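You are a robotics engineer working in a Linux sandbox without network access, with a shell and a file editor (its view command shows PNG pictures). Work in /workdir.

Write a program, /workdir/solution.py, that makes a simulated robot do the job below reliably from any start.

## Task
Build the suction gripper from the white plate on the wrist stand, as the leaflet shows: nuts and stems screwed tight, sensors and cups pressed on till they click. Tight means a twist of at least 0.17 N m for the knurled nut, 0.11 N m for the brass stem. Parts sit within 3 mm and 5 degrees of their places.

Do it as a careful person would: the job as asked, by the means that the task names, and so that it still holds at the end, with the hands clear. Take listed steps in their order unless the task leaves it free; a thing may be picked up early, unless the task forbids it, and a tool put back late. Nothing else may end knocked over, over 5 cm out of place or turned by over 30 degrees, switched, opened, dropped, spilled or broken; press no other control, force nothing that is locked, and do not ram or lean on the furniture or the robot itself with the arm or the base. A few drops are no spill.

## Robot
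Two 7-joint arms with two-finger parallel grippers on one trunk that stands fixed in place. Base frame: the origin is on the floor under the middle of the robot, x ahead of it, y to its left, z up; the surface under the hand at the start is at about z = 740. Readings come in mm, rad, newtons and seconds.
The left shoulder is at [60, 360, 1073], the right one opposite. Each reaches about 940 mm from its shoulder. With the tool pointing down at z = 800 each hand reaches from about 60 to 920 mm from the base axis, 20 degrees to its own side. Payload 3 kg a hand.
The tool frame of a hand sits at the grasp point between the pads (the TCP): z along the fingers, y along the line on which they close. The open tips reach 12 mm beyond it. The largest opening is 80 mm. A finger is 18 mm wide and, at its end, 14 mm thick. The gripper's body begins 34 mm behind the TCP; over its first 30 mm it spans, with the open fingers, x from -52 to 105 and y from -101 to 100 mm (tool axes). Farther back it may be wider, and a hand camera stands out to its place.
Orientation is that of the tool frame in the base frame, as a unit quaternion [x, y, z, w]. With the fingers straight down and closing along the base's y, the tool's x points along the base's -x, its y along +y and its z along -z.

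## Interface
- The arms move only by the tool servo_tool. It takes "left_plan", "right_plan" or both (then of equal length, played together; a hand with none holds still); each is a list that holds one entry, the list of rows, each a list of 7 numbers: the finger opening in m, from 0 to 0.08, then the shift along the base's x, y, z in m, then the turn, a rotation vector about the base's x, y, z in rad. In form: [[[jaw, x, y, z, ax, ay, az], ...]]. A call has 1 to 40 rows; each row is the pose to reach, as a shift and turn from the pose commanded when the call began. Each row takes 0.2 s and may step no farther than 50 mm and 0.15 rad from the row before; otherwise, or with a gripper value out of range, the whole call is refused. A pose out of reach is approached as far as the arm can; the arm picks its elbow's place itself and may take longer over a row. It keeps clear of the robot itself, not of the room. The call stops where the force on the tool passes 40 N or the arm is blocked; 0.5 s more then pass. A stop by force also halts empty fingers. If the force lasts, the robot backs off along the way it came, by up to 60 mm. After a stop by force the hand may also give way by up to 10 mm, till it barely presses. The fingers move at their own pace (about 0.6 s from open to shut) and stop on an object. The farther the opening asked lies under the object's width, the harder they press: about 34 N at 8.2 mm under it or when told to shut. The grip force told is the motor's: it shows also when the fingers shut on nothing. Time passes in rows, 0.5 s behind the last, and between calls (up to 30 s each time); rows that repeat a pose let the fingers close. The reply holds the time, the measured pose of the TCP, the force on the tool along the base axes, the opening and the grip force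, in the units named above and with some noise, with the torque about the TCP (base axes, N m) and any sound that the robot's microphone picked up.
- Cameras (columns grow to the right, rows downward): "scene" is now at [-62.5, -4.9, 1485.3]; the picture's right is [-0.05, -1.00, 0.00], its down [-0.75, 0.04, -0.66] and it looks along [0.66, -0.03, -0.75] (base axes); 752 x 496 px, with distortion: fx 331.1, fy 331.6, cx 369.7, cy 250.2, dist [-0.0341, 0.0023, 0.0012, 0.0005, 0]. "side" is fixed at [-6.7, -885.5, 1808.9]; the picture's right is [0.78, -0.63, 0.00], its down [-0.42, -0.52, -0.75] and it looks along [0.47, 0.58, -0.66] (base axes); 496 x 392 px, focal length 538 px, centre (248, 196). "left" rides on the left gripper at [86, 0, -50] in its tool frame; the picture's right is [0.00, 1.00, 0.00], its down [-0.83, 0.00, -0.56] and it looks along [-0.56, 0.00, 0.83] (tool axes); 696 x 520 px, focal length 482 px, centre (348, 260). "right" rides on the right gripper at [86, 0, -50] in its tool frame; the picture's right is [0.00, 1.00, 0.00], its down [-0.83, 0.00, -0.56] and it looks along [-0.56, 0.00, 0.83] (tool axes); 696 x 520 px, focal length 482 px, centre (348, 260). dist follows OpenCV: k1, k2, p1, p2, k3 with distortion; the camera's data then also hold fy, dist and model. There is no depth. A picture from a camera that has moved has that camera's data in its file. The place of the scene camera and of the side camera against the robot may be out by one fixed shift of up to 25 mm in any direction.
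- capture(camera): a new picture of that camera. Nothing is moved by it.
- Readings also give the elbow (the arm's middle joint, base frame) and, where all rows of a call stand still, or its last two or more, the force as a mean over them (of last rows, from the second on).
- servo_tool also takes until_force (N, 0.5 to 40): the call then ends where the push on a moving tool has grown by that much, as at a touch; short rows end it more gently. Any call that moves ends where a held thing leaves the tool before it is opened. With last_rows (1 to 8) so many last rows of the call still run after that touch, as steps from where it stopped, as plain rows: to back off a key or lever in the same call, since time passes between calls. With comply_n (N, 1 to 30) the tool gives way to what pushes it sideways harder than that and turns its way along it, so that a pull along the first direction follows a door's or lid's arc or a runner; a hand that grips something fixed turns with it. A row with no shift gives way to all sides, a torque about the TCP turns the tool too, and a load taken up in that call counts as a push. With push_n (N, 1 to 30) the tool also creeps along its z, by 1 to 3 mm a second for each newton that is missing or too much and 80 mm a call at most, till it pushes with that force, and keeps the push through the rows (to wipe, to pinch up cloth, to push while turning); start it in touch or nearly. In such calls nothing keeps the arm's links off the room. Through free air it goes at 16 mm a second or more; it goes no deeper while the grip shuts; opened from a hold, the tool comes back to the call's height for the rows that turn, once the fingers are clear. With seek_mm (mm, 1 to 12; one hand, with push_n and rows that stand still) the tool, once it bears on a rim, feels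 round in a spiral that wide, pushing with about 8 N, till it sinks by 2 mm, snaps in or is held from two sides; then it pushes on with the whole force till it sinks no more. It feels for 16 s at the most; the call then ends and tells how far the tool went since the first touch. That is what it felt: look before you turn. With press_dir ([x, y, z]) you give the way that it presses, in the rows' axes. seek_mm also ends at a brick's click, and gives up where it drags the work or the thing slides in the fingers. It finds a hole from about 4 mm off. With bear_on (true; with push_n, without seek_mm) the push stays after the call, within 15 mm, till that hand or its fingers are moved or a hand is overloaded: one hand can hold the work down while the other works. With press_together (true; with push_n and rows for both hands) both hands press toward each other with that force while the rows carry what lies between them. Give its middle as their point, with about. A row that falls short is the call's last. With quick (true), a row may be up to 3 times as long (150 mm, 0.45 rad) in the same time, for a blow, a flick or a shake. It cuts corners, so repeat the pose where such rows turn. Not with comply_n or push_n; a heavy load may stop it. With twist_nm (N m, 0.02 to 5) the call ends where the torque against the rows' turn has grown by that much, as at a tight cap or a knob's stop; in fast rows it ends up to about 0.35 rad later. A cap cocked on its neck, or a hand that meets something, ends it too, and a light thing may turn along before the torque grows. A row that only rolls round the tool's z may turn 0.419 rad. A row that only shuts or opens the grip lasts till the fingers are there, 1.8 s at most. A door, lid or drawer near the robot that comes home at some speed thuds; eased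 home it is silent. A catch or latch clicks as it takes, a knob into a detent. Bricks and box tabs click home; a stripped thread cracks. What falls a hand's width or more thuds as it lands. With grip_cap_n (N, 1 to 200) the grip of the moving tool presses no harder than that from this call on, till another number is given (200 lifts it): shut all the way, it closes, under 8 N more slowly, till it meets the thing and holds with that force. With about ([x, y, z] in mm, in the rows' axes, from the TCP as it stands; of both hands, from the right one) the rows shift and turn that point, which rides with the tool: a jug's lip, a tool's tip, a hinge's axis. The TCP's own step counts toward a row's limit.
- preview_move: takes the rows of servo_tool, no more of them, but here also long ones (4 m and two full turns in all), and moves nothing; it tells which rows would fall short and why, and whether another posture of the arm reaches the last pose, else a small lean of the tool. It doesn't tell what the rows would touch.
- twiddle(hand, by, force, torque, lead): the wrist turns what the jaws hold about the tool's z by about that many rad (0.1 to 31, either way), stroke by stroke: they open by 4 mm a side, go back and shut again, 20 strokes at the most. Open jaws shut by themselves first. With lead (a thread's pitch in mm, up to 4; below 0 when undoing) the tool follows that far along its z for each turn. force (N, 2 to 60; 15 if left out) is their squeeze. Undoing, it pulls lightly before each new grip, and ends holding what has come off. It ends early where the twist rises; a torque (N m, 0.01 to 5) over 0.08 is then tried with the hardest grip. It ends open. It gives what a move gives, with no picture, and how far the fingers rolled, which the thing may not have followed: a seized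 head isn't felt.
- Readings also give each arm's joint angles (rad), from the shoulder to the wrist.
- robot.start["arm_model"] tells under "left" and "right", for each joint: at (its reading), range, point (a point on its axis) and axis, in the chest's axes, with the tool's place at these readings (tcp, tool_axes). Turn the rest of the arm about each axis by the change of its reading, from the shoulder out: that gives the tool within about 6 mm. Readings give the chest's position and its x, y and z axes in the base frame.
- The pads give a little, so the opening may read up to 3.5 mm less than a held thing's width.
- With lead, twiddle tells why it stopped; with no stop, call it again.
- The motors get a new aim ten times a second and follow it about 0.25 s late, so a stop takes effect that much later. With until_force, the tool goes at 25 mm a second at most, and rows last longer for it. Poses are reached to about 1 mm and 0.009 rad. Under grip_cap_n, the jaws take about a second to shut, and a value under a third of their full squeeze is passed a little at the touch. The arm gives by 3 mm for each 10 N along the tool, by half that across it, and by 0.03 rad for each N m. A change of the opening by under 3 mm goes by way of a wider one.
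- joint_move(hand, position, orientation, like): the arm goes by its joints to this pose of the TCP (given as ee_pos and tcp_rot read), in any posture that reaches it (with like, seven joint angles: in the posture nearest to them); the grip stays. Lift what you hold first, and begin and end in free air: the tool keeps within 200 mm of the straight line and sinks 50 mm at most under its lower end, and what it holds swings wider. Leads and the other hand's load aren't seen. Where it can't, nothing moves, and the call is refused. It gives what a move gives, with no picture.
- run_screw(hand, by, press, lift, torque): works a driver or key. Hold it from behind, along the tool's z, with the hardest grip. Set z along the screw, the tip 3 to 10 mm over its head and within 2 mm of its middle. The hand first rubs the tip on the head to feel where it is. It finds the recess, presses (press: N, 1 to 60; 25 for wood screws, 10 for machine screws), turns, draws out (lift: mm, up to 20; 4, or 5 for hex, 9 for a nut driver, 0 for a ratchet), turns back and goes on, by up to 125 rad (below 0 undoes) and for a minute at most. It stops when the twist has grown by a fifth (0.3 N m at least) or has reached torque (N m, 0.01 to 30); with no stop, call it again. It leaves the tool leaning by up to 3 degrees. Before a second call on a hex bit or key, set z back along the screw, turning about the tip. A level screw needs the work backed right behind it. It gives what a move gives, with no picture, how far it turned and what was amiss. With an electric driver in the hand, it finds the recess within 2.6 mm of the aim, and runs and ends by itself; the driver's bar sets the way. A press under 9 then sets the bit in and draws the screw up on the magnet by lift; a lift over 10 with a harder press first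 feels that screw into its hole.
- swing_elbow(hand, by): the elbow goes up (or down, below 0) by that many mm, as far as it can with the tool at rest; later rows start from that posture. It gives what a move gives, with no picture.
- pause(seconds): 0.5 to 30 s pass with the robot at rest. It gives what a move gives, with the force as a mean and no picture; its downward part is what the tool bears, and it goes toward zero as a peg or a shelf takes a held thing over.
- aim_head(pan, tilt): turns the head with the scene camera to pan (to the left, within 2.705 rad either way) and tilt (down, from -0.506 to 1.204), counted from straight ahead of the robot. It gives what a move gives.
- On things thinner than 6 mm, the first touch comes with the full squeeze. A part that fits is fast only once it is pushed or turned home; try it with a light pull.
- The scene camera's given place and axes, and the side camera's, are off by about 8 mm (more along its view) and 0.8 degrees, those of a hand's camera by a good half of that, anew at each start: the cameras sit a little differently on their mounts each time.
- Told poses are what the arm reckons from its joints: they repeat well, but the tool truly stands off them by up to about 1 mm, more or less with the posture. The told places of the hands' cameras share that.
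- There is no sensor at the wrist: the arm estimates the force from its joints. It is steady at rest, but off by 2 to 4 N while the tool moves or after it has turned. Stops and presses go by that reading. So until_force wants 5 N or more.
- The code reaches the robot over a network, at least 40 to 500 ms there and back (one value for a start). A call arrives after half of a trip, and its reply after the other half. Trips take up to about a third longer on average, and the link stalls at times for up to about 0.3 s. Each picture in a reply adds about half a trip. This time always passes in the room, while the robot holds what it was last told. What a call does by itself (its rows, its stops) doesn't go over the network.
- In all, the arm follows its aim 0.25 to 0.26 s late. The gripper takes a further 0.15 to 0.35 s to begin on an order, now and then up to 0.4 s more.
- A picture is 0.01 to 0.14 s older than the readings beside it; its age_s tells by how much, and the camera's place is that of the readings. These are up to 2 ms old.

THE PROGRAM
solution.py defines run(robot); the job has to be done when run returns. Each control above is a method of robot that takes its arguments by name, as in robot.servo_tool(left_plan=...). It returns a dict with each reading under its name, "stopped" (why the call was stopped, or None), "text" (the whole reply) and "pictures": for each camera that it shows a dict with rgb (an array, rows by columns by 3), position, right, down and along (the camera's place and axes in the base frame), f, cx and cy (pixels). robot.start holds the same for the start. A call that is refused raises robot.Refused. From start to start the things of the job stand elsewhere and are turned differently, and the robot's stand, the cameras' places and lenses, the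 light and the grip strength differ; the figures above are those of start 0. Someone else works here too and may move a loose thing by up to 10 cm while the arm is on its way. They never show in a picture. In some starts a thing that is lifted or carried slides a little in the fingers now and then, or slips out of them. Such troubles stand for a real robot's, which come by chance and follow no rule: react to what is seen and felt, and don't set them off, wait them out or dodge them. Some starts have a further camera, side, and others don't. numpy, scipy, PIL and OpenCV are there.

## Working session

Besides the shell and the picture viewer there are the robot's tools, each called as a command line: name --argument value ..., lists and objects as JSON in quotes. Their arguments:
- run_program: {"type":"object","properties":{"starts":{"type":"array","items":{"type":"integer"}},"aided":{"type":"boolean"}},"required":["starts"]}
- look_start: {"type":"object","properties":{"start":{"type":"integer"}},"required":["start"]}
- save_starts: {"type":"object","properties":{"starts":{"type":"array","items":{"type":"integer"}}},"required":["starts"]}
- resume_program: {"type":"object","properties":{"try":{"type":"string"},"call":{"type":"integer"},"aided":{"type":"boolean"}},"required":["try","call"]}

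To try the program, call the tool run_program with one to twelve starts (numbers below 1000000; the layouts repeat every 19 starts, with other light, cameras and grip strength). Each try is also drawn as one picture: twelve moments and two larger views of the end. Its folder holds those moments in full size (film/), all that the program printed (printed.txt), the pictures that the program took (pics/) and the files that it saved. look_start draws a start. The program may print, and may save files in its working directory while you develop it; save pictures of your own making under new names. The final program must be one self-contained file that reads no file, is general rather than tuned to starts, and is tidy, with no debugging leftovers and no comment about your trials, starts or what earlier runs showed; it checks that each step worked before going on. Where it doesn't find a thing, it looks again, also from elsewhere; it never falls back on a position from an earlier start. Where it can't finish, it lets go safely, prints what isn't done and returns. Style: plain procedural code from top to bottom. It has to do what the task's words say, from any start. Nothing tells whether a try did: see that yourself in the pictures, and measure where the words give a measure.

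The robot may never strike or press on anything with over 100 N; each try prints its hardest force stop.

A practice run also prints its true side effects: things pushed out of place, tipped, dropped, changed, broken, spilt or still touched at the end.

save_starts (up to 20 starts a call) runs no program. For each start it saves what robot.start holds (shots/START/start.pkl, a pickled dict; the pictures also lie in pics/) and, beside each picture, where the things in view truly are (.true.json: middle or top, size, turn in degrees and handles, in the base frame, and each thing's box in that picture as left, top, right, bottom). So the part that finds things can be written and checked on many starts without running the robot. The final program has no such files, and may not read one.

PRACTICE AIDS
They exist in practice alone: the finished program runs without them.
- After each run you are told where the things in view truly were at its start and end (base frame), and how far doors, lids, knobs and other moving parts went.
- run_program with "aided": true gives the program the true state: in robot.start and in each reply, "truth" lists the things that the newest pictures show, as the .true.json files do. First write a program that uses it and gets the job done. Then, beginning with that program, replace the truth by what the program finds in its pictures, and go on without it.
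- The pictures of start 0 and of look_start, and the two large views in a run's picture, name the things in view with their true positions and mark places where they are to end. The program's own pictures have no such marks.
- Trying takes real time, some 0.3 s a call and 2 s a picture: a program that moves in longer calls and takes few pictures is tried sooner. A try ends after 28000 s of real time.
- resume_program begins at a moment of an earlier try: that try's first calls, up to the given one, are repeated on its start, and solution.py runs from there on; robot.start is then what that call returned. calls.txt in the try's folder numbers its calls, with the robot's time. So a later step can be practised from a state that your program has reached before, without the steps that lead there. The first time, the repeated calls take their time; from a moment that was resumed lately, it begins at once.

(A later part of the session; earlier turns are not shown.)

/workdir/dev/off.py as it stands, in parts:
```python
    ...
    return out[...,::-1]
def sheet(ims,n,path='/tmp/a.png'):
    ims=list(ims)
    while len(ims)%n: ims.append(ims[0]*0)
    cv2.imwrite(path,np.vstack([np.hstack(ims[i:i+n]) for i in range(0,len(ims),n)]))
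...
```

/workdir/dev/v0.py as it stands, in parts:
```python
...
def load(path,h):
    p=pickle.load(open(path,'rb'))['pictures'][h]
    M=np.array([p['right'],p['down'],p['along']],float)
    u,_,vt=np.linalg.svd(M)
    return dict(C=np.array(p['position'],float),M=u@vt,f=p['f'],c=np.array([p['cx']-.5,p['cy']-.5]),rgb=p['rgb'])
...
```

run_program --starts '[122,123,124,125,126,127,128,129,130,131,133,137]' --aided false

```text
start 122: the program ran to its end; ended at 1271 s after 770 calls; force stops 0; side effects: none; picture: runs/036_start122/film.png
truly, at the start (base frame, mm): spacer block middle [687.0, -320.0, 749.0], turned -40.0 degrees; white tool plate middle [495.0, -132.0, 756.0], turned -105.0 degrees; knurled nut middle [541.0, 96.0, 747.0], turned -65.0 degrees; knurled nut middle [768.0, -5.0, 747.0], turned 32.0 degrees; brass stem middle [772.0, 281.0, 749.0], turned -3.0 degrees; brass stem middle [745.0, -52.0, 757.0], turned -158.0 degrees; brass stem middle [552.0, 181.0, 757.0], turned 88.0 degrees; brass stem middle [605.0, -61.0, 757.0], turned -44.0 degrees; part sensor middle [779.0, -103.0, 762.0], turned 40.0 degrees; part sensor middle [456.0, 96.0, 762.0], turned -23.0 degrees; suction cup middle [778.0, -582.0, 755.0], turned -103.0 degrees; suction cup middle [685.0, -495.0, 755.0], turned 10.0 degrees; suction cup middle [749.0, -475.0, 755.0], turned 95.0 degrees; suction cup middle [794.0, -155.0, 755.0], turned 160.0 degrees; stem holder middle [737.0, 174.0, 748.0], turned -113.0 degrees; plate rest middle [495.0, -132.0, 746.0], turned -105.0 degrees
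truly, at the end (base frame, mm): spacer block middle [660.0, -150.0, 799.0], turned 90.0 degrees; white tool plate middle [660.0, -150.0, 812.0], turned -90.0 degrees; knurled nut middle [660.0, -124.0, 823.0], turned -21.0 degrees; knurled nut middle [660.0, -176.0, 823.0], turned -18.0 degrees; brass stem middle [659.0, -315.0, 826.0], turned -150.0 degrees; brass stem middle [659.0, -235.0, 826.0], turned -90.0 degrees; brass stem middle [660.0, -65.0, 826.0], turned 150.0 degrees; brass stem middle [661.0, 15.0, 826.0], turned -11.0 degrees; part sensor middle [660.0, -25.0, 828.0], turned 130.0 degrees; part sensor middle [659.0, -275.0, 828.0], turned 22.0 degrees; suction cup middle [660.0, -65.0, 847.0], turned 2.0 degrees; suction cup middle [659.0, -315.0, 847.0], turned 116.0 degrees; suction cup middle [659.0, -235.0, 847.0], turned -160.0 degrees; suction cup middle [661.0, 15.0, 847.0], turned -94.0 degrees
The suction gripper is built.

start 123: the program ran to its end; ended at 2886 s after 1407 calls; force stops 0; side effects: none; picture: runs/036_start123/film.png
truly, at the start (base frame, mm): spacer block middle [852.0, -281.0, 749.0], turned -173.0 degrees; white tool plate middle [520.0, 58.0, 756.0], turned -90.0 degrees; knurled nut middle [453.0, 159.0, 747.0], turned 149.0 degrees; knurled nut middle [743.0, 193.0, 747.0], turned -43.0 degrees; brass stem middle [628.0, 476.0, 757.0], turned -160.0 degrees; brass stem middle [404.0, 145.0, 757.0], turned -177.0 degrees; brass stem middle [607.0, 162.0, 757.0], turned -142.0 degrees; brass stem middle [791.0, 190.0, 757.0], turned -124.0 degrees; part sensor middle [660.0, 173.0, 762.0], turned -74.0 degrees; part sensor middle [772.0, 377.0, 762.0], turned 0.0 degrees; suction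 cup middle [424.0, -94.0, 755.0], turned -20.0 degrees; suction cup middle [661.0, -120.0, 755.0], turned 121.0 degrees; suction cup middle [531.0, -192.0, 755.0], turned 56.0 degrees; suction cup middle [563.0, -337.0, 755.0], turned 101.0 degrees; plate rest middle [520.0, 58.0, 746.0], turned -90.0 degrees; stem holder middle [640.0, 355.0, 748.0], turned -90.0 degrees
truly, at the end (base frame, mm): spacer block middle [660.0, 50.0, 799.0], turned 90.0 degrees; white tool plate middle [660.0, 50.0, 812.0], turned -90.0 degrees; knurled nut middle [660.0, 76.0, 823.0], turned 71.0 degrees; knurled nut middle [660.0, 24.0, 823.0], turned 39.0 degrees; brass stem middle [660.0, 135.0, 826.0], turned -90.0 degrees; brass stem middle [661.0, -115.0, 826.0], turned -149.0 degrees; brass stem middle [660.0, 215.0, 826.0], turned -30.0 degrees; brass stem middle [661.0, -35.0, 826.0], turned -91.0 degrees; part sensor middle [661.0, -75.0, 828.0], turned -43.0 degrees; part sensor middle [660.0, 175.0, 828.0], turned -89.0 degrees; suction cup middle [660.0, 135.0, 847.0], turned -52.0 degrees; suction cup middle [661.0, -35.0, 847.0], turned 152.0 degrees; suction cup middle [660.0, 215.0, 847.0], turned -4.0 degrees; suction cup middle [661.0, -115.0, 847.0], turned -169.0 degrees; stem holder middle [640.0, 355.0, 748.0], turned -90.0 degrees
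Setback with the spacer: the stem has slipped out of the fingers
Setback with the spacer: the spacer has slipped out of the fingers
Setback with the spacer: the spacer has slipped out of the fingers
Setback with the nut: the left arm fell short
Setback with the nut: the nut has slipped out of the fingers
Setback with the stem: the stem has slipped out of the fingers
The suction gripper is built.

start 124: the program ran to its end; ended at 1368 s after 865 calls; force stops 0; side effects: none; picture: runs/036_start124/film.png
truly, at the start (base frame, mm): spacer block middle [518.0, -420.0, 749.0], turned -17.0 degrees; white tool plate middle [607.0, -175.0, 756.0], turned -84.0 degrees; knurled nut middle [477.0, -42.0, 747.0], turned 175.0 degrees; knurled nut middle [737.0, 75.0, 747.0], turned -42.0 degrees; brass stem middle [567.0, 164.0, 757.0], turned 118.0 degrees; brass stem middle [793.0, 21.0, 757.0], turned 48.0 degrees; brass stem middle [785.0, 198.0, 757.0], turned 5.0 degrees; brass stem middle [853.0, 248.0, 757.0], turned -137.0 degrees; part sensor middle [722.0, 356.0, 762.0], turned -130.0 degrees; part sensor middle [800.0, 142.0, 762.0], turned -123.0 degrees; suction cup middle [714.0, -256.0, 755.0], turned -167.0 degrees; suction cup middle [608.0, -532.0, 755.0], turned 103.0 degrees; suction cup middle [828.0, -218.0, 755.0], turned 155.0 degrees; suction cup middle [814.0, -132.0, 755.0], turned -42.0 degrees; stem holder middle [690.0, 205.0, 748.0], turned -90.0 degrees; plate rest middle [607.0, -175.0, 746.0], turned -84.0 degrees
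truly, at the end (base frame, mm): spacer block middle [710.0, -100.0, 799.0], turned 89.0 degrees; white tool plate middle [710.0, -100.0, 812.0], turned -90.0 degrees; knurled nut middle [710.0, -74.0, 823.0], turned -144.0 degrees; knurled nut middle [710.0, -126.0, 823.0], turned -17.0 degrees; brass stem middle [710.0, -15.0, 826.0], turned 151.0 degrees; brass stem middle [710.0, -185.0, 826.0], turned 90.0 degrees; brass stem middle [710.0, 65.0, 826.0], turned -30.0 degrees; brass stem middle [710.0, -265.0, 826.0], turned -90.0 degrees; part sensor middle [710.0, -225.0, 828.0], turned -69.0 degrees; part sensor middle [710.0, 25.0, 828.0], turned 148.0 degrees; suction cup middle [710.0, 65.0, 847.0], turned 78.0 degrees; suction cup middle [710.0, -185.0, 847.0], turned -152.0 degrees; suction cup middle [710.0, -265.0, 847.0], turned -145.0 degrees; suction cup middle [710.0, -15.0, 847.0], turned 31.0 degrees
Setback with the cup: the cup has slipped out of the fingers
The suction gripper is built.

start 125: the program ran to its end; ended at 1335 s after 743 calls; force stops 0; side effects: none; picture: runs/036_start125/film.png
truly, at the start (base frame, mm): spacer block middle [713.0, -557.0, 749.0], turned -173.0 degrees; white tool plate middle [551.0, -79.0, 756.0], turned -91.0 degrees; knurled nut middle [543.0, 167.0, 747.0], turned 22.0 degrees; knurled nut middle [797.0, 134.0, 747.0], turned -163.0 degrees; brass stem middle [663.0, 276.0, 757.0], turned -125.0 degrees; brass stem middle [810.0, -202.0, 757.0], turned -34.0 degrees; brass stem middle [470.0, 196.0, 757.0], turned -74.0 degrees; brass stem middle [716.0, -35.0, 757.0], turned 26.0 degrees; part sensor middle [598.0, 193.0, 762.0], turned -112.0 degrees; part sensor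 middle [519.0, 216.0, 762.0], turned 134.0 degrees; suction cup middle [651.0, -244.0, 755.0], turned 7.0 degrees; suction cup middle [698.0, -475.0, 755.0], turned -133.0 degrees; suction cup middle [772.0, -359.0, 755.0], turned -21.0 degrees; suction cup middle [479.0, -416.0, 755.0], turned 96.0 degrees; plate rest middle [551.0, -79.0, 746.0], turned -91.0 degrees; stem holder middle [690.0, 155.0, 748.0], turned -90.0 degrees
truly, at the end (base frame, mm): spacer block middle [711.0, -150.0, 799.0], turned -90.0 degrees; white tool plate middle [711.0, -150.0, 812.0], turned -90.0 degrees; knurled nut middle [710.0, -176.0, 823.0], turned 19.0 degrees; knurled nut middle [710.0, -124.0, 823.0], turned -111.0 degrees; brass stem middle [710.0, 15.0, 826.0], turned -150.0 degrees; brass stem middle [711.0, -235.0, 826.0], turned 31.0 degrees; brass stem middle [710.0, -65.0, 826.0], turned -149.0 degrees; brass stem middle [711.0, -315.0, 826.0], turned 91.0 degrees; part sensor middle [710.0, -25.0, 828.0], turned -52.0 degrees; part sensor middle [711.0, -275.0, 828.0], turned 179.0 degrees; suction cup middle [710.0, -65.0, 847.0], turned 53.0 degrees; suction cup middle [711.0, -315.0, 847.0], turned -27.0 degrees; suction cup middle [710.0, 15.0, 847.0], turned -81.0 degrees; suction cup middle [711.0, -235.0, 847.0], turned -159.0 degrees
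The suction gripper is built.

start 126: the program ran to its end; ended at 2217 s after 1126 calls; force stops 0; side effects: none; picture: runs/036_start126/film.png
truly, at the start (base frame, mm): spacer block middle [744.0, -210.0, 749.0], turned -77.0 degrees; white tool plate middle [520.0, 50.0, 756.0], turned -90.0 degrees; knurled nut middle [480.0, 377.0, 747.0], turned -104.0 degrees; knurled nut middle [463.0, 264.0, 747.0], turned 93.0 degrees; brass stem middle [668.0, 100.0, 767.0], turned 17.0 degrees; brass stem middle [453.0, 190.0, 757.0], turned -8.0 degrees; brass stem middle [528.0, 426.0, 757.0], turned 105.0 degrees; brass stem middle [603.0, 159.0, 757.0], turned -124.0 degrees; part sensor middle [669.0, 164.0, 762.0], turned 164.0 degrees; part sensor middle [770.0, -9.0, 762.0], turned 7.0 degrees; suction cup middle [726.0, 83.0, 755.0], turned 155.0 degrees; suction cup middle [711.0, -100.0, 755.0], turned -88.0 degrees; suction cup middle [438.0, -316.0, 755.0], turned -6.0 degrees; suction cup middle [626.0, -71.0, 755.0], turned -13.0 degrees; stem holder middle [640.0, 355.0, 748.0], turned -90.0 degrees; plate rest middle [520.0, 50.0, 746.0], turned -90.0 degrees
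truly, at the end (base frame, mm): spacer block middle [660.0, 50.0, 799.0], turned -90.0 degrees; white tool plate middle [661.0, 50.0, 812.0], turned -90.0 degrees; knurled nut middle [660.0, 24.0, 823.0], turned 148.0 degrees; knurled nut middle [660.0, 76.0, 823.0], turned 40.0 degrees; brass stem middle [660.0, -115.0, 826.0], turned -150.0 degrees; brass stem middle [661.0, 135.0, 826.0], turned -31.0 degrees; brass stem middle [661.0, 215.0, 826.0], turned 150.0 degrees; brass stem middle [660.0, -35.0, 826.0], turned -90.0 degrees; part sensor middle [661.0, 175.0, 828.0], turned 104.0 degrees; part sensor middle [660.0, -75.0, 828.0], turned 67.0 degrees; suction cup middle [660.0, -35.0, 847.0], turned -146.0 degrees; suction cup middle [661.0, 215.0, 847.0], turned 170.0 degrees; suction cup middle [661.0, 135.0, 847.0], turned -36.0 degrees; suction cup middle [660.0, -115.0, 847.0], turned 61.0 degrees; stem holder middle [640.0, 355.0, 748.0], turned -90.0 degrees
Setback with the plate: the stem has slipped out of the fingers
Setback with the plate: the stem is no longer where it was
Setback with the stem: the stem has slipped out of the fingers
The suction gripper is built.

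start 127: the program ran to its end; ended at 1408 s after 871 calls; force stops 0; side effects: none; picture: runs/036_start127/film.png
truly, at the start (base frame, mm): spacer block middle [738.0, -209.0, 749.0], turned -8.0 degrees; white tool plate middle [543.0, -87.0, 756.0], turned -85.0 degrees; knurled nut middle [565.0, 195.0, 747.0], turned -5.0 degrees; knurled nut middle [805.0, 75.0, 747.0], turned 144.0 degrees; brass stem middle [561.0, 252.0, 757.0], turned 104.0 degrees; brass stem middle [766.0, 386.0, 757.0], turned 121.0 degrees; brass stem middle [862.0, 198.0, 757.0], turned -172.0 degrees; brass stem middle [602.0, 150.0, 757.0], turned -2.0 degrees; part sensor middle [742.0, 113.0, 762.0], turned 65.0 degrees; part sensor middle [807.0, 165.0, 762.0], turned 141.0 degrees; suction cup middle [828.0, -107.0, 755.0], turned -42.0 degrees; suction cup middle [512.0, -387.0, 755.0], turned -50.0 degrees; suction cup middle [631.0, -314.0, 755.0], turned 30.0 degrees; suction cup middle [821.0, -352.0, 755.0], turned -143.0 degrees; plate rest middle [543.0, -87.0, 746.0], turned -85.0 degrees; stem holder middle [690.0, 255.0, 748.0], turned -90.0 degrees
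truly, at the end (base frame, mm): spacer block middle [710.0, -51.0, 799.0], turned 90.0 degrees; white tool plate middle [710.0, -50.0, 812.0], turned -90.0 degrees; knurled nut middle [710.0, -24.0, 823.0], turned -23.0 degrees; knurled nut middle [710.0, -76.0, 823.0], turned 163.0 degrees; brass stem middle [709.0, 115.0, 826.0], turned 29.0 degrees; brass stem middle [710.0, 35.0, 826.0], turned 31.0 degrees; brass stem middle [711.0, -135.0, 826.0], turned -74.0 degrees; brass stem middle [711.0, -215.0, 826.0], turned 90.0 degrees; part sensor middle [711.0, -175.0, 828.0], turned 155.0 degrees; part sensor middle [710.0, 75.0, 828.0], turned 66.0 degrees; suction cup middle [711.0, -215.0, 847.0], turned 33.0 degrees; suction cup middle [711.0, -135.0, 847.0], turned 41.0 degrees; suction cup middle [710.0, 35.0, 847.0], turned -57.0 degrees; suction cup middle [709.0, 115.0, 847.0], turned 127.0 degrees
Setback with the spacer: the stem is no longer where it was
Setback with the spacer: the stem is no longer where it was
The suction gripper is built.

start 128: the program ran to its end; ended at 4341 s after 2008 calls; force stops 0; side effects: vg stem2 on the floor; picture: runs/036_start128/film.png
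truly, at the start (base frame, mm): spacer block middle [744.0, -454.0, 749.0], turned 147.0 degrees; white tool plate middle [476.0, -25.0, 756.0], turned -103.0 degrees; knurled nut middle [519.0, 230.0, 747.0], turned -98.0 degrees; knurled nut middle [579.0, 143.0, 747.0], turned -82.0 degrees; brass stem middle [502.0, 344.0, 757.0], turned 110.0 degrees; brass stem middle [599.0, 373.0, 757.0], turned 172.0 degrees; brass stem middle [583.0, 69.0, 757.0], turned 60.0 degrees; brass stem middle [506.0, 289.0, 757.0], turned -49.0 degrees; part sensor middle [545.0, 317.0, 762.0], turned -175.0 degrees; part sensor middle [770.0, 345.0, 762.0], turned 56.0 degrees; suction cup middle [686.0, -249.0, 755.0], turned -35.0 degrees; suction cup middle [576.0, -280.0, 755.0], turned -71.0 degrees; suction cup middle [716.0, -152.0, 755.0], turned 35.0 degrees; suction cup middle [623.0, -199.0, 755.0], turned 79.0 degrees; stem holder middle [640.0, 255.0, 748.0], turned -90.0 degrees; plate rest middle [476.0, -25.0, 746.0], turned -103.0 degrees
truly, at the end (base frame, mm): spacer block middle [661.0, -50.0, 799.0], turned -90.0 degrees; white tool plate middle [660.0, -49.0, 812.0], turned -90.0 degrees; knurled nut middle [660.0, -24.0, 823.0], turned -52.0 degrees; knurled nut middle [660.0, -76.0, 823.0], turned -62.0 degrees; brass stem middle [661.0, -134.0, 826.0], turned -150.0 degrees; brass stem middle [662.0, -214.0, 826.0], turned -149.0 degrees; brass stem middle [359.0, -98.0, 9.0], turned 6.0 degrees; brass stem middle [660.0, 36.0, 826.0], turned -150.0 degrees; part sensor middle [545.0, 317.0, 762.0], turned -175.0 degrees; part sensor middle [770.0, 345.0, 762.0], turned 56.0 degrees; suction cup middle [526.0, -126.0, 755.0], turned 30.0 degrees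; suction cup middle [576.0, -280.0, 755.0], turned -71.0 degrees; suction cup middle [508.0, -216.0, 755.0], turned 26.0 degrees; suction cup middle [452.0, 163.0, 755.0], turned 48.0 degrees
Setback with the plate: the plate has slipped out of the fingers
Setback with the plate: the stem has slipped out of the fingers
Setback with the plate: the plate next to the cup is no longer where it was
Setback with the plate: the cup is no longer where it was
Setback with the plate: the plate next to the nut is no longer where it was
Setback with the plate: the plate has slid in the fingers
Setback with the stem: no loose stem is to be seen
Setback with the stem: no loose stem is to be seen
Setback with the stem: no loose stem is to be seen
Setback with the stem: no loose stem is to be seen
Setback with the stem: no loose stem is to be seen
Setback with the stem: no loose stem is to be seen
Setback with the stem: no loose stem is to be seen
Setback with the stem: no loose stem is to be seen
Setback with the stem: no loose stem is to be seen
Setback with the stem: no loose stem is to be seen
Setback with the stem: no loose stem is to be seen
Setback with the stem: no loose stem is to be seen
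Setback with the stem: no loose stem is to be seen
Setback with the stem: no loose stem is to be seen
Not done: stem at 165 mm, sensor at -125 mm, sensor at 125 mm, cup at -165 mm, cup at -85 mm, cup at 85 mm, cup at 165 mm

start 129: the program ran to its end; ended at 1934 s after 1128 calls; force stops 0; side effects: none; picture: runs/036_start129/film.png
truly, at the start (base frame, mm): spacer block middle [749.0, -239.0, 749.0], turned 121.0 degrees; white tool plate middle [604.0, 13.0, 756.0], turned -94.0 degrees; knurled nut middle [793.0, 119.0, 747.0], turned 129.0 degrees; knurled nut middle [730.0, 160.0, 747.0], turned 174.0 degrees; brass stem middle [484.0, 125.0, 757.0], turned -159.0 degrees; brass stem middle [858.0, 432.0, 757.0], turned -139.0 degrees; brass stem middle [567.0, 310.0, 757.0], turned 106.0 degrees; brass stem middle [784.0, 57.0, 757.0], turned -83.0 degrees; part sensor middle [504.0, 47.0, 762.0], turned 107.0 degrees; part sensor middle [879.0, 356.0, 762.0], turned 142.0 degrees; suction cup middle [803.0, -114.0, 755.0], turned 21.0 degrees; suction cup middle [779.0, -443.0, 755.0], turned -147.0 degrees; suction cup middle [468.0, -77.0, 755.0], turned -31.0 degrees; suction cup middle [659.0, -225.0, 755.0], turned -8.0 degrees; stem holder middle [690.0, 305.0, 748.0], turned -90.0 degrees; plate rest middle [604.0, 13.0, 746.0], turned -94.0 degrees
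truly, at the end (base frame, mm): spacer block middle [710.0, 0.0, 799.0], turned 90.0 degrees; white tool plate middle [710.0, 0.0, 812.0], turned -90.0 degrees; knurled nut middle [710.0, 26.0, 823.0], turned 114.0 degrees; knurled nut middle [710.0, -26.0, 823.0], turned -101.0 degrees; brass stem middle [710.0, -85.0, 826.0], turned -150.0 degrees; brass stem middle [711.0, -165.0, 826.0], turned 150.0 degrees; brass stem middle [710.0, 85.0, 826.0], turned 31.0 degrees; brass stem middle [710.0, 165.0, 826.0], turned 150.0 degrees; part sensor middle [710.0, -125.0, 828.0], turned 151.0 degrees; part sensor middle [710.0, 125.0, 828.0], turned 24.0 degrees; suction cup middle [710.0, -85.0, 847.0], turned 112.0 degrees; suction cup middle [710.0, 165.0, 847.0], turned 168.0 degrees; suction cup middle [711.0, -165.0, 847.0], turned 29.0 degrees; suction cup middle [710.0, 85.0, 847.0], turned -53.0 degrees
Setback with the spacer: the left camera's pictures of the plate do not agree
Setback with the spacer: the stem has slipped out of the fingers
Setback with the nut: the nut has slipped out of the fingers
Setback with the stem: the stem has slipped out of the fingers
The suction gripper is built.

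start 130: the program ran to its end; ended at 1357 s after 739 calls; force stops 0; side effects: none; picture: runs/036_start130/film.png
truly, at the start (base frame, mm): spacer block middle [512.0, -252.0, 749.0], turned -158.0 degrees; white tool plate middle [548.0, 45.0, 756.0], turned -92.0 degrees; knurled nut middle [530.0, 361.0, 747.0], turned -78.0 degrees; knurled nut middle [468.0, 291.0, 747.0], turned 68.0 degrees; brass stem middle [760.0, 147.0, 757.0], turned 103.0 degrees; brass stem middle [687.0, 98.0, 767.0], turned 178.0 degrees; brass stem middle [777.0, 324.0, 757.0], turned -43.0 degrees; brass stem middle [781.0, 235.0, 757.0], turned -157.0 degrees; part sensor middle [635.0, 222.0, 762.0], turned 3.0 degrees; part sensor middle [801.0, 103.0, 762.0], turned -7.0 degrees; suction cup middle [441.0, -41.0, 755.0], turned 19.0 degrees; suction cup middle [679.0, -93.0, 755.0], turned -72.0 degrees; suction cup middle [693.0, -236.0, 755.0], turned -130.0 degrees; suction cup middle [608.0, -271.0, 755.0], turned 144.0 degrees; plate rest middle [548.0, 45.0, 746.0], turned -92.0 degrees; stem holder middle [640.0, 355.0, 748.0], turned -90.0 degrees
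truly, at the end (base frame, mm): spacer block middle [660.0, 51.0, 799.0], turned -90.0 degrees; white tool plate middle [660.0, 50.0, 812.0], turned -90.0 degrees; knurled nut middle [660.0, 24.0, 823.0], turned 173.0 degrees; knurled nut middle [660.0, 76.0, 823.0], turned 1.0 degrees; brass stem middle [661.0, 215.0, 826.0], turned -150.0 degrees; brass stem middle [660.0, -115.0, 826.0], turned 150.0 degrees; brass stem middle [660.0, -35.0, 826.0], turned -150.0 degrees; brass stem middle [660.0, 135.0, 826.0], turned 150.0 degrees; part sensor middle [660.0, -75.0, 828.0], turned 33.0 degrees; part sensor middle [661.0, 175.0, 828.0], turned -97.0 degrees; suction cup middle [660.0, -115.0, 847.0], turned 64.0 degrees; suction cup middle [660.0, -35.0, 847.0], turned -25.0 degrees; suction cup middle [661.0, 215.0, 847.0], turned 154.0 degrees; suction cup middle [660.0, 135.0, 847.0], turned 98.0 degrees; stem holder middle [640.0, 355.0, 748.0], turned -90.0 degrees
The suction gripper is built.

start 131: the program ran to its end; ended at 1445 s after 895 calls; force stops 0; side effects: none; picture: runs/036_start131/film.png
truly, at the start (base frame, mm): spacer block middle [681.0, -478.0, 749.0], turned -139.0 degrees; white tool plate middle [567.0, -113.0, 756.0], turned -90.0 degrees; knurled nut middle [787.0, 257.0, 747.0], turned 14.0 degrees; knurled nut middle [858.0, 187.0, 747.0], turned 156.0 degrees; brass stem middle [498.0, 124.0, 757.0], turned -36.0 degrees; brass stem middle [790.0, -142.0, 749.0], turned 109.0 degrees; brass stem middle [776.0, 54.0, 757.0], turned 43.0 degrees; brass stem middle [638.0, -111.0, 757.0], turned -163.0 degrees; part sensor middle [568.0, 151.0, 762.0], turned 162.0 degrees; part sensor middle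 [674.0, 8.0, 762.0], turned -1.0 degrees; suction cup middle [722.0, -393.0, 755.0], turned 86.0 degrees; suction cup middle [816.0, -176.0, 755.0], turned 76.0 degrees; suction cup middle [669.0, -275.0, 755.0], turned 14.0 degrees; suction cup middle [787.0, -245.0, 755.0], turned -117.0 degrees; plate rest middle [567.0, -113.0, 746.0], turned -90.0 degrees; stem holder middle [690.0, 205.0, 748.0], turned -90.0 degrees
truly, at the end (base frame, mm): spacer block middle [710.0, -100.0, 799.0], turned -90.0 degrees; white tool plate middle [710.0, -100.0, 812.0], turned -90.0 degrees; knurled nut middle [710.0, -74.0, 823.0], turned 105.0 degrees; knurled nut middle [710.0, -126.0, 823.0], turned -104.0 degrees; brass stem middle [711.0, -15.0, 826.0], turned -31.0 degrees; brass stem middle [711.0, 65.0, 826.0], turned 29.0 degrees; brass stem middle [709.0, -265.0, 826.0], turned 90.0 degrees; brass stem middle [710.0, -185.0, 826.0], turned -90.0 degrees; part sensor middle [710.0, -225.0, 828.0], turned -153.0 degrees; part sensor middle [711.0, 25.0, 828.0], turned -77.0 degrees; suction cup middle [711.0, 65.0, 847.0], turned 55.0 degrees; suction cup middle [711.0, -15.0, 847.0], turned 121.0 degrees; suction cup middle [710.0, -185.0, 847.0], turned 73.0 degrees; suction cup middle [709.0, -265.0, 847.0], turned -57.0 degrees
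The suction gripper is built.

start 133: the program ran to its end; ended at 1512 s after 734 calls; force stops 0; side effects: none; picture: runs/036_start133/film.png
truly, at the start (base frame, mm): spacer block middle [708.0, -378.0, 749.0], turned -37.0 degrees; white tool plate middle [520.0, -100.0, 756.0], turned -90.0 degrees; knurled nut middle [554.0, 322.0, 747.0], turned 35.0 degrees; knurled nut middle [431.0, -103.0, 747.0], turned 70.0 degrees; brass stem middle [588.0, 63.0, 757.0], turned 93.0 degrees; brass stem middle [731.0, 90.0, 757.0], turned -7.0 degrees; brass stem middle [443.0, 230.0, 757.0], turned 15.0 degrees; brass stem middle [769.0, -49.0, 757.0], turned -20.0 degrees; part sensor middle [750.0, -91.0, 762.0], turned -29.0 degrees; part sensor middle [734.0, 355.0, 762.0], turned -154.0 degrees; suction cup middle [644.0, -272.0, 755.0], turned -127.0 degrees; suction cup middle [514.0, -337.0, 755.0], turned 83.0 degrees; suction cup middle [754.0, -200.0, 755.0], turned -4.0 degrees; suction cup middle [796.0, -465.0, 755.0], turned -170.0 degrees; stem holder middle [640.0, 205.0, 748.0], turned -90.0 degrees; plate rest middle [520.0, -100.0, 746.0], turned -90.0 degrees
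truly, at the end (base frame, mm): spacer block middle [660.0, -101.0, 799.0], turned 91.0 degrees; white tool plate middle [660.0, -100.0, 812.0], turned -90.0 degrees; knurled nut middle [660.0, -74.0, 823.0], turned -74.0 degrees; knurled nut middle [660.0, -126.0, 823.0], turned 97.0 degrees; brass stem middle [661.0, -265.0, 826.0], turned 151.0 degrees; brass stem middle [660.0, -185.0, 826.0], turned 91.0 degrees; brass stem middle [660.0, 65.0, 826.0], turned -30.0 degrees; brass stem middle [660.0, -15.0, 826.0], turned -30.0 degrees; part sensor middle [661.0, -225.0, 828.0], turned 16.0 degrees; part sensor middle [660.0, 25.0, 828.0], turned 115.0 degrees; suction cup middle [661.0, -265.0, 847.0], turned -53.0 degrees; suction cup middle [660.0, -185.0, 847.0], turned 173.0 degrees; suction cup middle [660.0, 65.0, 847.0], turned -92.0 degrees; suction cup middle [660.0, -15.0, 847.0], turned -65.0 degrees
The suction gripper is built.

start 137: the program ran to its end; ended at 2303 s after 1365 calls; force stops 0; side effects: none; picture: runs/036_start137/film.png
truly, at the start (base frame, mm): spacer block middle [613.0, -165.0, 749.0], turned 94.0 degrees; white tool plate middle [513.0, -77.0, 756.0], turned -90.0 degrees; knurled nut middle [436.0, 158.0, 747.0], turned -151.0 degrees; knurled nut middle [530.0, 152.0, 747.0], turned -77.0 degrees; brass stem middle [873.0, 232.0, 757.0], turned 23.0 degrees; brass stem middle [726.0, 461.0, 757.0], turned 123.0 degrees; brass stem middle [523.0, 380.0, 757.0], turned 27.0 degrees; brass stem middle [692.0, 108.0, 757.0], turned -147.0 degrees; part sensor middle [724.0, 242.0, 748.0], turned -103.0 degrees; part sensor middle [443.0, 208.0, 762.0], turned 142.0 degrees; suction cup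 middle [697.0, -166.0, 755.0], turned 74.0 degrees; suction cup middle [763.0, -49.0, 755.0], turned -8.0 degrees; suction cup middle [639.0, -296.0, 755.0], turned -75.0 degrees; suction cup middle [734.0, -338.0, 755.0], turned -126.0 degrees; stem holder middle [646.0, 314.0, 748.0], turned -102.0 degrees; plate rest middle [513.0, -77.0, 746.0], turned -90.0 degrees
truly, at the end (base frame, mm): spacer block middle [660.0, 1.0, 799.0], turned 90.0 degrees; white tool plate middle [661.0, 0.0, 812.0], turned -90.0 degrees; knurled nut middle [660.0, 26.0, 823.0], turned -173.0 degrees; knurled nut middle [660.0, -26.0, 823.0], turned 159.0 degrees; brass stem middle [660.0, -165.0, 826.0], turned 30.0 degrees; brass stem middle [661.0, 85.0, 826.0], turned 31.0 degrees; brass stem middle [661.0, 165.0, 826.0], turned -90.0 degrees; brass stem middle [660.0, -85.0, 826.0], turned 30.0 degrees; part sensor middle [661.0, 125.0, 828.0], turned -14.0 degrees; part sensor middle [660.0, -125.0, 828.0], turned -173.0 degrees; suction cup middle [660.0, -165.0, 847.0], turned 136.0 degrees; suction cup middle [661.0, 85.0, 847.0], turned -54.0 degrees; suction cup middle [661.0, 165.0, 847.0], turned -13.0 degrees; suction cup middle [660.0, -85.0, 847.0], turned -36.0 degrees
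Setback with the spacer: the cup is no longer where it was
Setback with the spacer: the spacer has slipped out of the fingers
Setback with the nut: the nut has slipped out of the fingers
Setback with the stem: the stem has slipped out of the fingers
Setback with the stem: the right arm was stopped: stopped in row 10 (right hand): the held thing left the tool; the commanded pose is now the measured one
Setback with the stem: the stem has slipped out of the fingers
Setback with the cup: the cup has slipped out of the fingers
The suction gripper is built.
```

View /workdir/runs/036_start128/film.png

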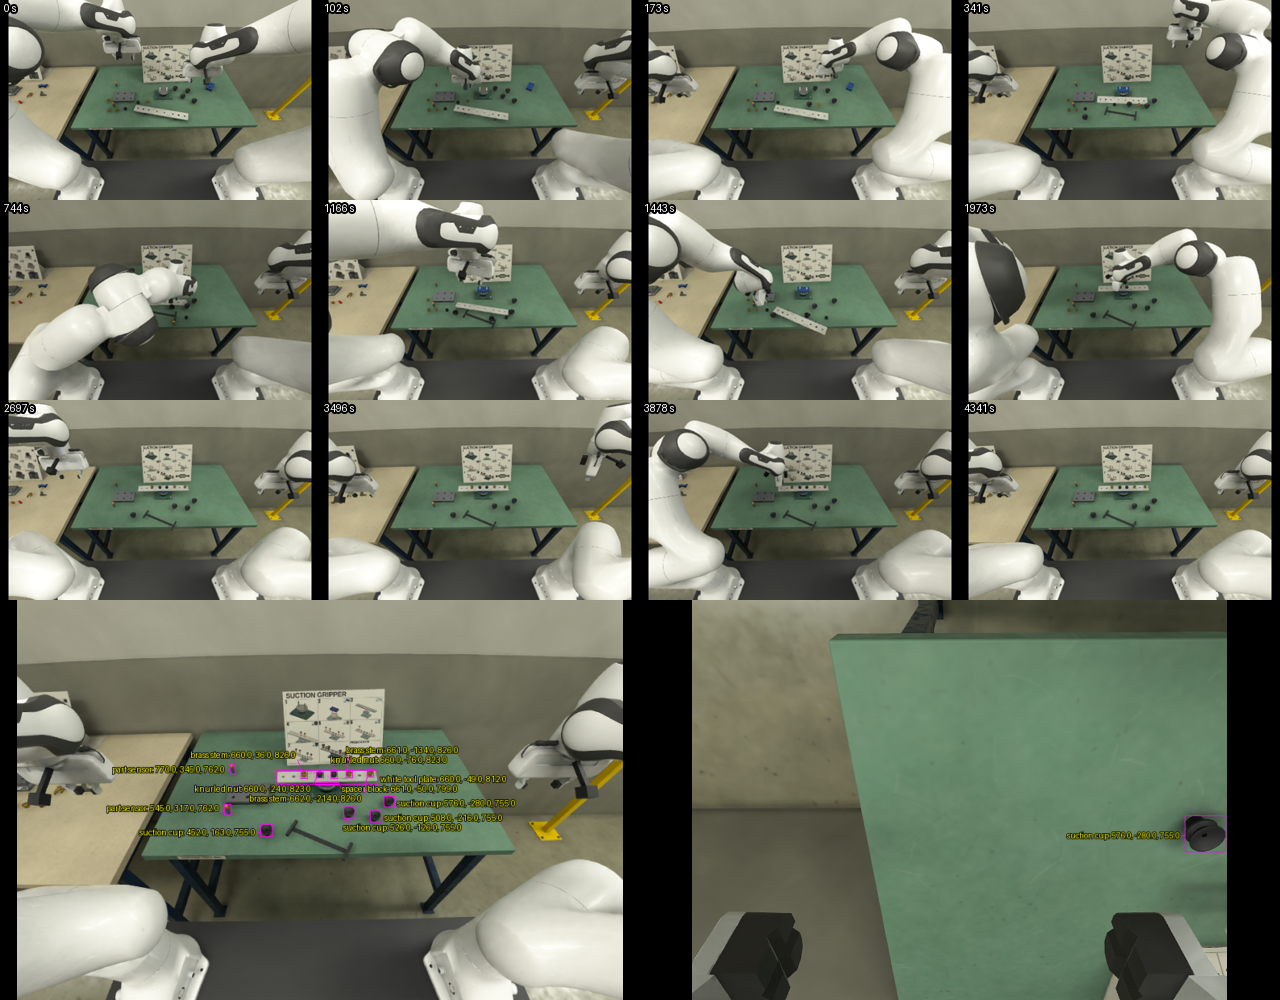

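```bash
cd /workdir/runs/036_start128; python - <<'E'
import cv2,numpy as np,glob
fs=sorted(glob.glob('film/*.png')); print(cv2.imread(fs[0]).shape)
ims=[]
for i in (2,3,4,5,6,7):
    im=cv2.imread(fs[i]); h,w=im.shape[:2]
    c=cv2.resize(im[int(.36*h):int(.70*h),int(.27*w):int(.73*w)],(660,322),interpolation=cv2.INTER_CUBIC)
    cv2.putText(c,fs[i][8:-4],(5,20),0,.7,(255,255,255),2); ims.append(c)
cv2.imwrite('/tmp/a.png',np.vstack([np.hstack(ims[i:i+2]) for i in (0,2,4)]))
E
ls pics | grep png | sed -n '5,12p'; head -3 calls.txt
```

```text
(400, 640, 3)
004_left.png
006_left.png
008_left.png
011_left.png
013_left.png
016_left.png
020_right.png
022_right.png
1 2.9 s servo_tool
2 5.8 s servo_tool
3 6.0 s capture
```

View /tmp/a.png

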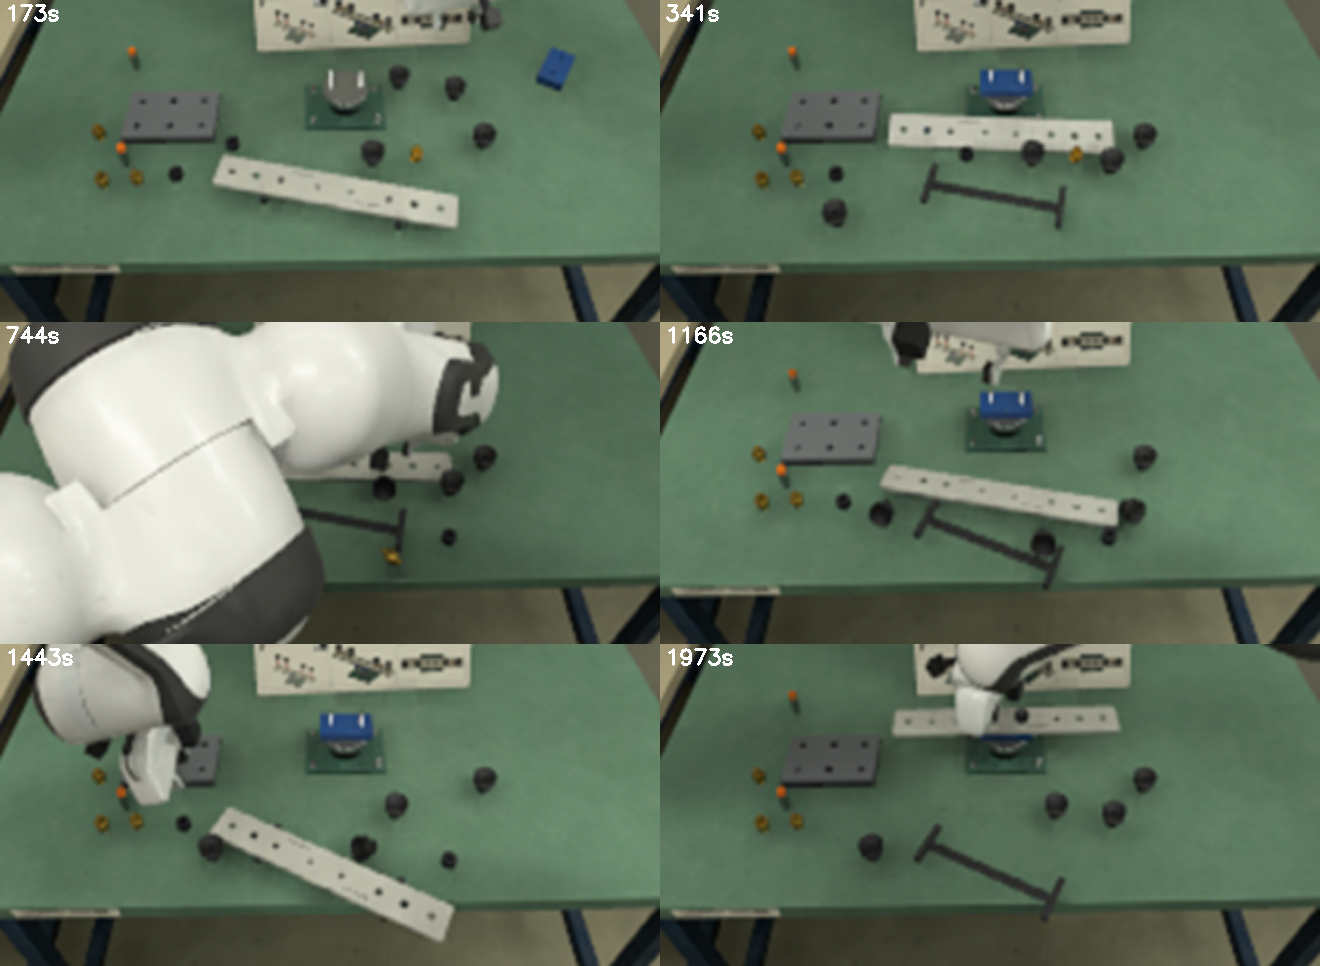

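```bash
cd /workdir/runs/036_start128; python - <<'E'
import json,glob,numpy as np
T={int(l.split()[0]):(float(l.split()[1]),l.split()[3]) for l in open('calls.txt')}
out=[]
for f in sorted(glob.glob('pics/*.json'),key=lambda f:int(f[5:].split('_')[0])):
    n=int(f[5:].split('_')[0]); 
    if n==0: continue
    t=T.get(n,(0,))[0]; p=json.load(open(f))['position']
    out.append((n,f[5:].split('_')[1][0],np.round(p).astype(int).tolist()))
caps=[(n,t) for n,(t,k) in T.items() if k=='capture']
print(len(caps),len(out))
line=''
for (c,t),(n,h,p) in zip(caps,out):
    if 300<t<1480:
        line+= '.' if p[2]>1100 else f' {t:.0f}s#{n}{h}({p[0]},{p[1]})'
print(line)
E
```

```text
648 648
 301s#191r(660,-138) 304s#195r(660,-97) 306s#197r(661,-137) 310s#200r(466,-71) 312s#202r(457,-110) 330s#213r(660,-98) 332s#215r(661,-137)............ 383s#247l(498,-90) 385s#249l(459,-91) 399s#257l(422,144) 434s#267l(543,19) 437s#269l(490,18) 475s#279l(352,-197) 507s#289r(571,-160) 509s#291r(510,-161)............ 667s#355l(393,228) 669s#357l(355,238) 708s#366l(461,-85) 756s#377l(497,270) 758s#379l(477,305) 797s#388l(411,308) 838s#397l(411,246) 840s#399l(372,255) 879s#408l(446,276) 928s#418r(481,-217) 930s#420r(440,-218)............ 1044s#471l(475,-103) 1046s#473l(435,-99)........................ 1177s#537l(368,172) 1180s#540l(358,174) 1193s#548l(430,184) 1213s#558l(521,14) 1215s#560l(530,54) 1226s#568l(467,64) 1248s#580r(390,-315) 1250s#583r(381,-322) 1264s#591r(514,-210) 1280s#599r(484,-197) 1282s#601r(448,-213) 1296s#610r(447,-161) 1310s#618r(394,-188) 1313s#620r(355,-178)........................ 1443s#683l(508,297) 1446s#685l(508,323) 1458s#693l(497,66) 1471s#701l(433,-26) 1473s#703l(416,9)
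```

```bash
cd /workdir; cmp solution.py /tmp/final_036.py && echo same; wc -l solution.py; python -c "import ast;ast.parse(open('solution.py').read());print('ok')"; grep -n "open(\|truth\|imwrite\|np.load\|pickle\|DEV" solution.py | head; ls; ls dev dev/src
```

```text
same
1637 solution.py
ok
dev
pics
runs
shots
solution.py
start0
dev:
allmock.sh
build.py
col.py
devhooks.py
ed.py
ev.sh
geo1.py
geo2.py
lib0.py
map.py
mock.py
off.py
show.py
slips.py
src
t1.py
t10.py
t11.py
t12.py
t13.py
t14.py
t15.py
t16.py
t17.py
t18.py
t19.py
t2.py
t20.py
t21.py
t22.py
t23.py
t24.py
t25.py
t26.py
t27.py
t28.py
t29.py
t3.py
t30.py
t31.py
t32.py
t33.py
t34.py
t35.py
t36.py
t37.py
t38.py
t39.py
t4.py
t5.py
t6.py
t7.py
t8.py
t9.py
tr.sh
v0.py
x_drops.py
x_off.py
x_plate.py
x_stop.py
x_tight.py

dev/src:
1_head.py
2_pictures.py
3_finding.py
4_motion.py
5_stock.py
6_handling.py
7_fitting.py
```

```bash
cd /workdir; ls -d */ ; ls tries 2>/dev/null | tail -30; ls -d */*036* 2>/dev/null | head -20
```

```text
dev/
pics/
runs/
shots/
start0/
runs/036_start122
runs/036_start123
runs/036_start124
runs/036_start125
runs/036_start126
runs/036_start127
runs/036_start128
runs/036_start129
runs/036_start130
runs/036_start131
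runs/036_start133
runs/036_start137
```

```bash
cd /workdir; echo ------; cat runs/036_start128/printed.txt; ls runs/036_start128; ls runs/036_start128/film; ls runs/036_start128/pics | wc -l
```

```text
------
Setback with the plate: the plate has slipped out of the fingers
Setback with the plate: the stem has slipped out of the fingers
Setback with the plate: the plate next to the cup is no longer where it was
Setback with the plate: the cup is no longer where it was
Setback with the plate: the plate next to the nut is no longer where it was
Setback with the plate: the plate has slid in the fingers
Setback with the stem: no loose stem is to be seen
Setback with the stem: no loose stem is to be seen
Setback with the stem: no loose stem is to be seen
Setback with the stem: no loose stem is to be seen
Setback with the stem: no loose stem is to be seen
Setback with the stem: no loose stem is to be seen
Setback with the stem: no loose stem is to be seen
Setback with the stem: no loose stem is to be seen
Setback with the stem: no loose stem is to be seen
Setback with the stem: no loose stem is to be seen
Setback with the stem: no loose stem is to be seen
Setback with the stem: no loose stem is to be seen
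Setback with the stem: no loose stem is to be seen
Setback with the stem: no loose stem is to be seen
Not done: stem at 165 mm, sensor at -125 mm, sensor at 125 mm, cup at -165 mm, cup at -85 mm, cup at 85 mm, cup at 165 mm
calls.txt
film
film.png
pics
printed.txt
solution.py
00_0s.png
01_102s.png
02_173s.png
03_341s.png
04_744s.png
05_1166s.png
06_1443s.png
07_1973s.png
08_2697s.png
09_3496s.png
10_3878s.png
11_4341s.png
1304
```

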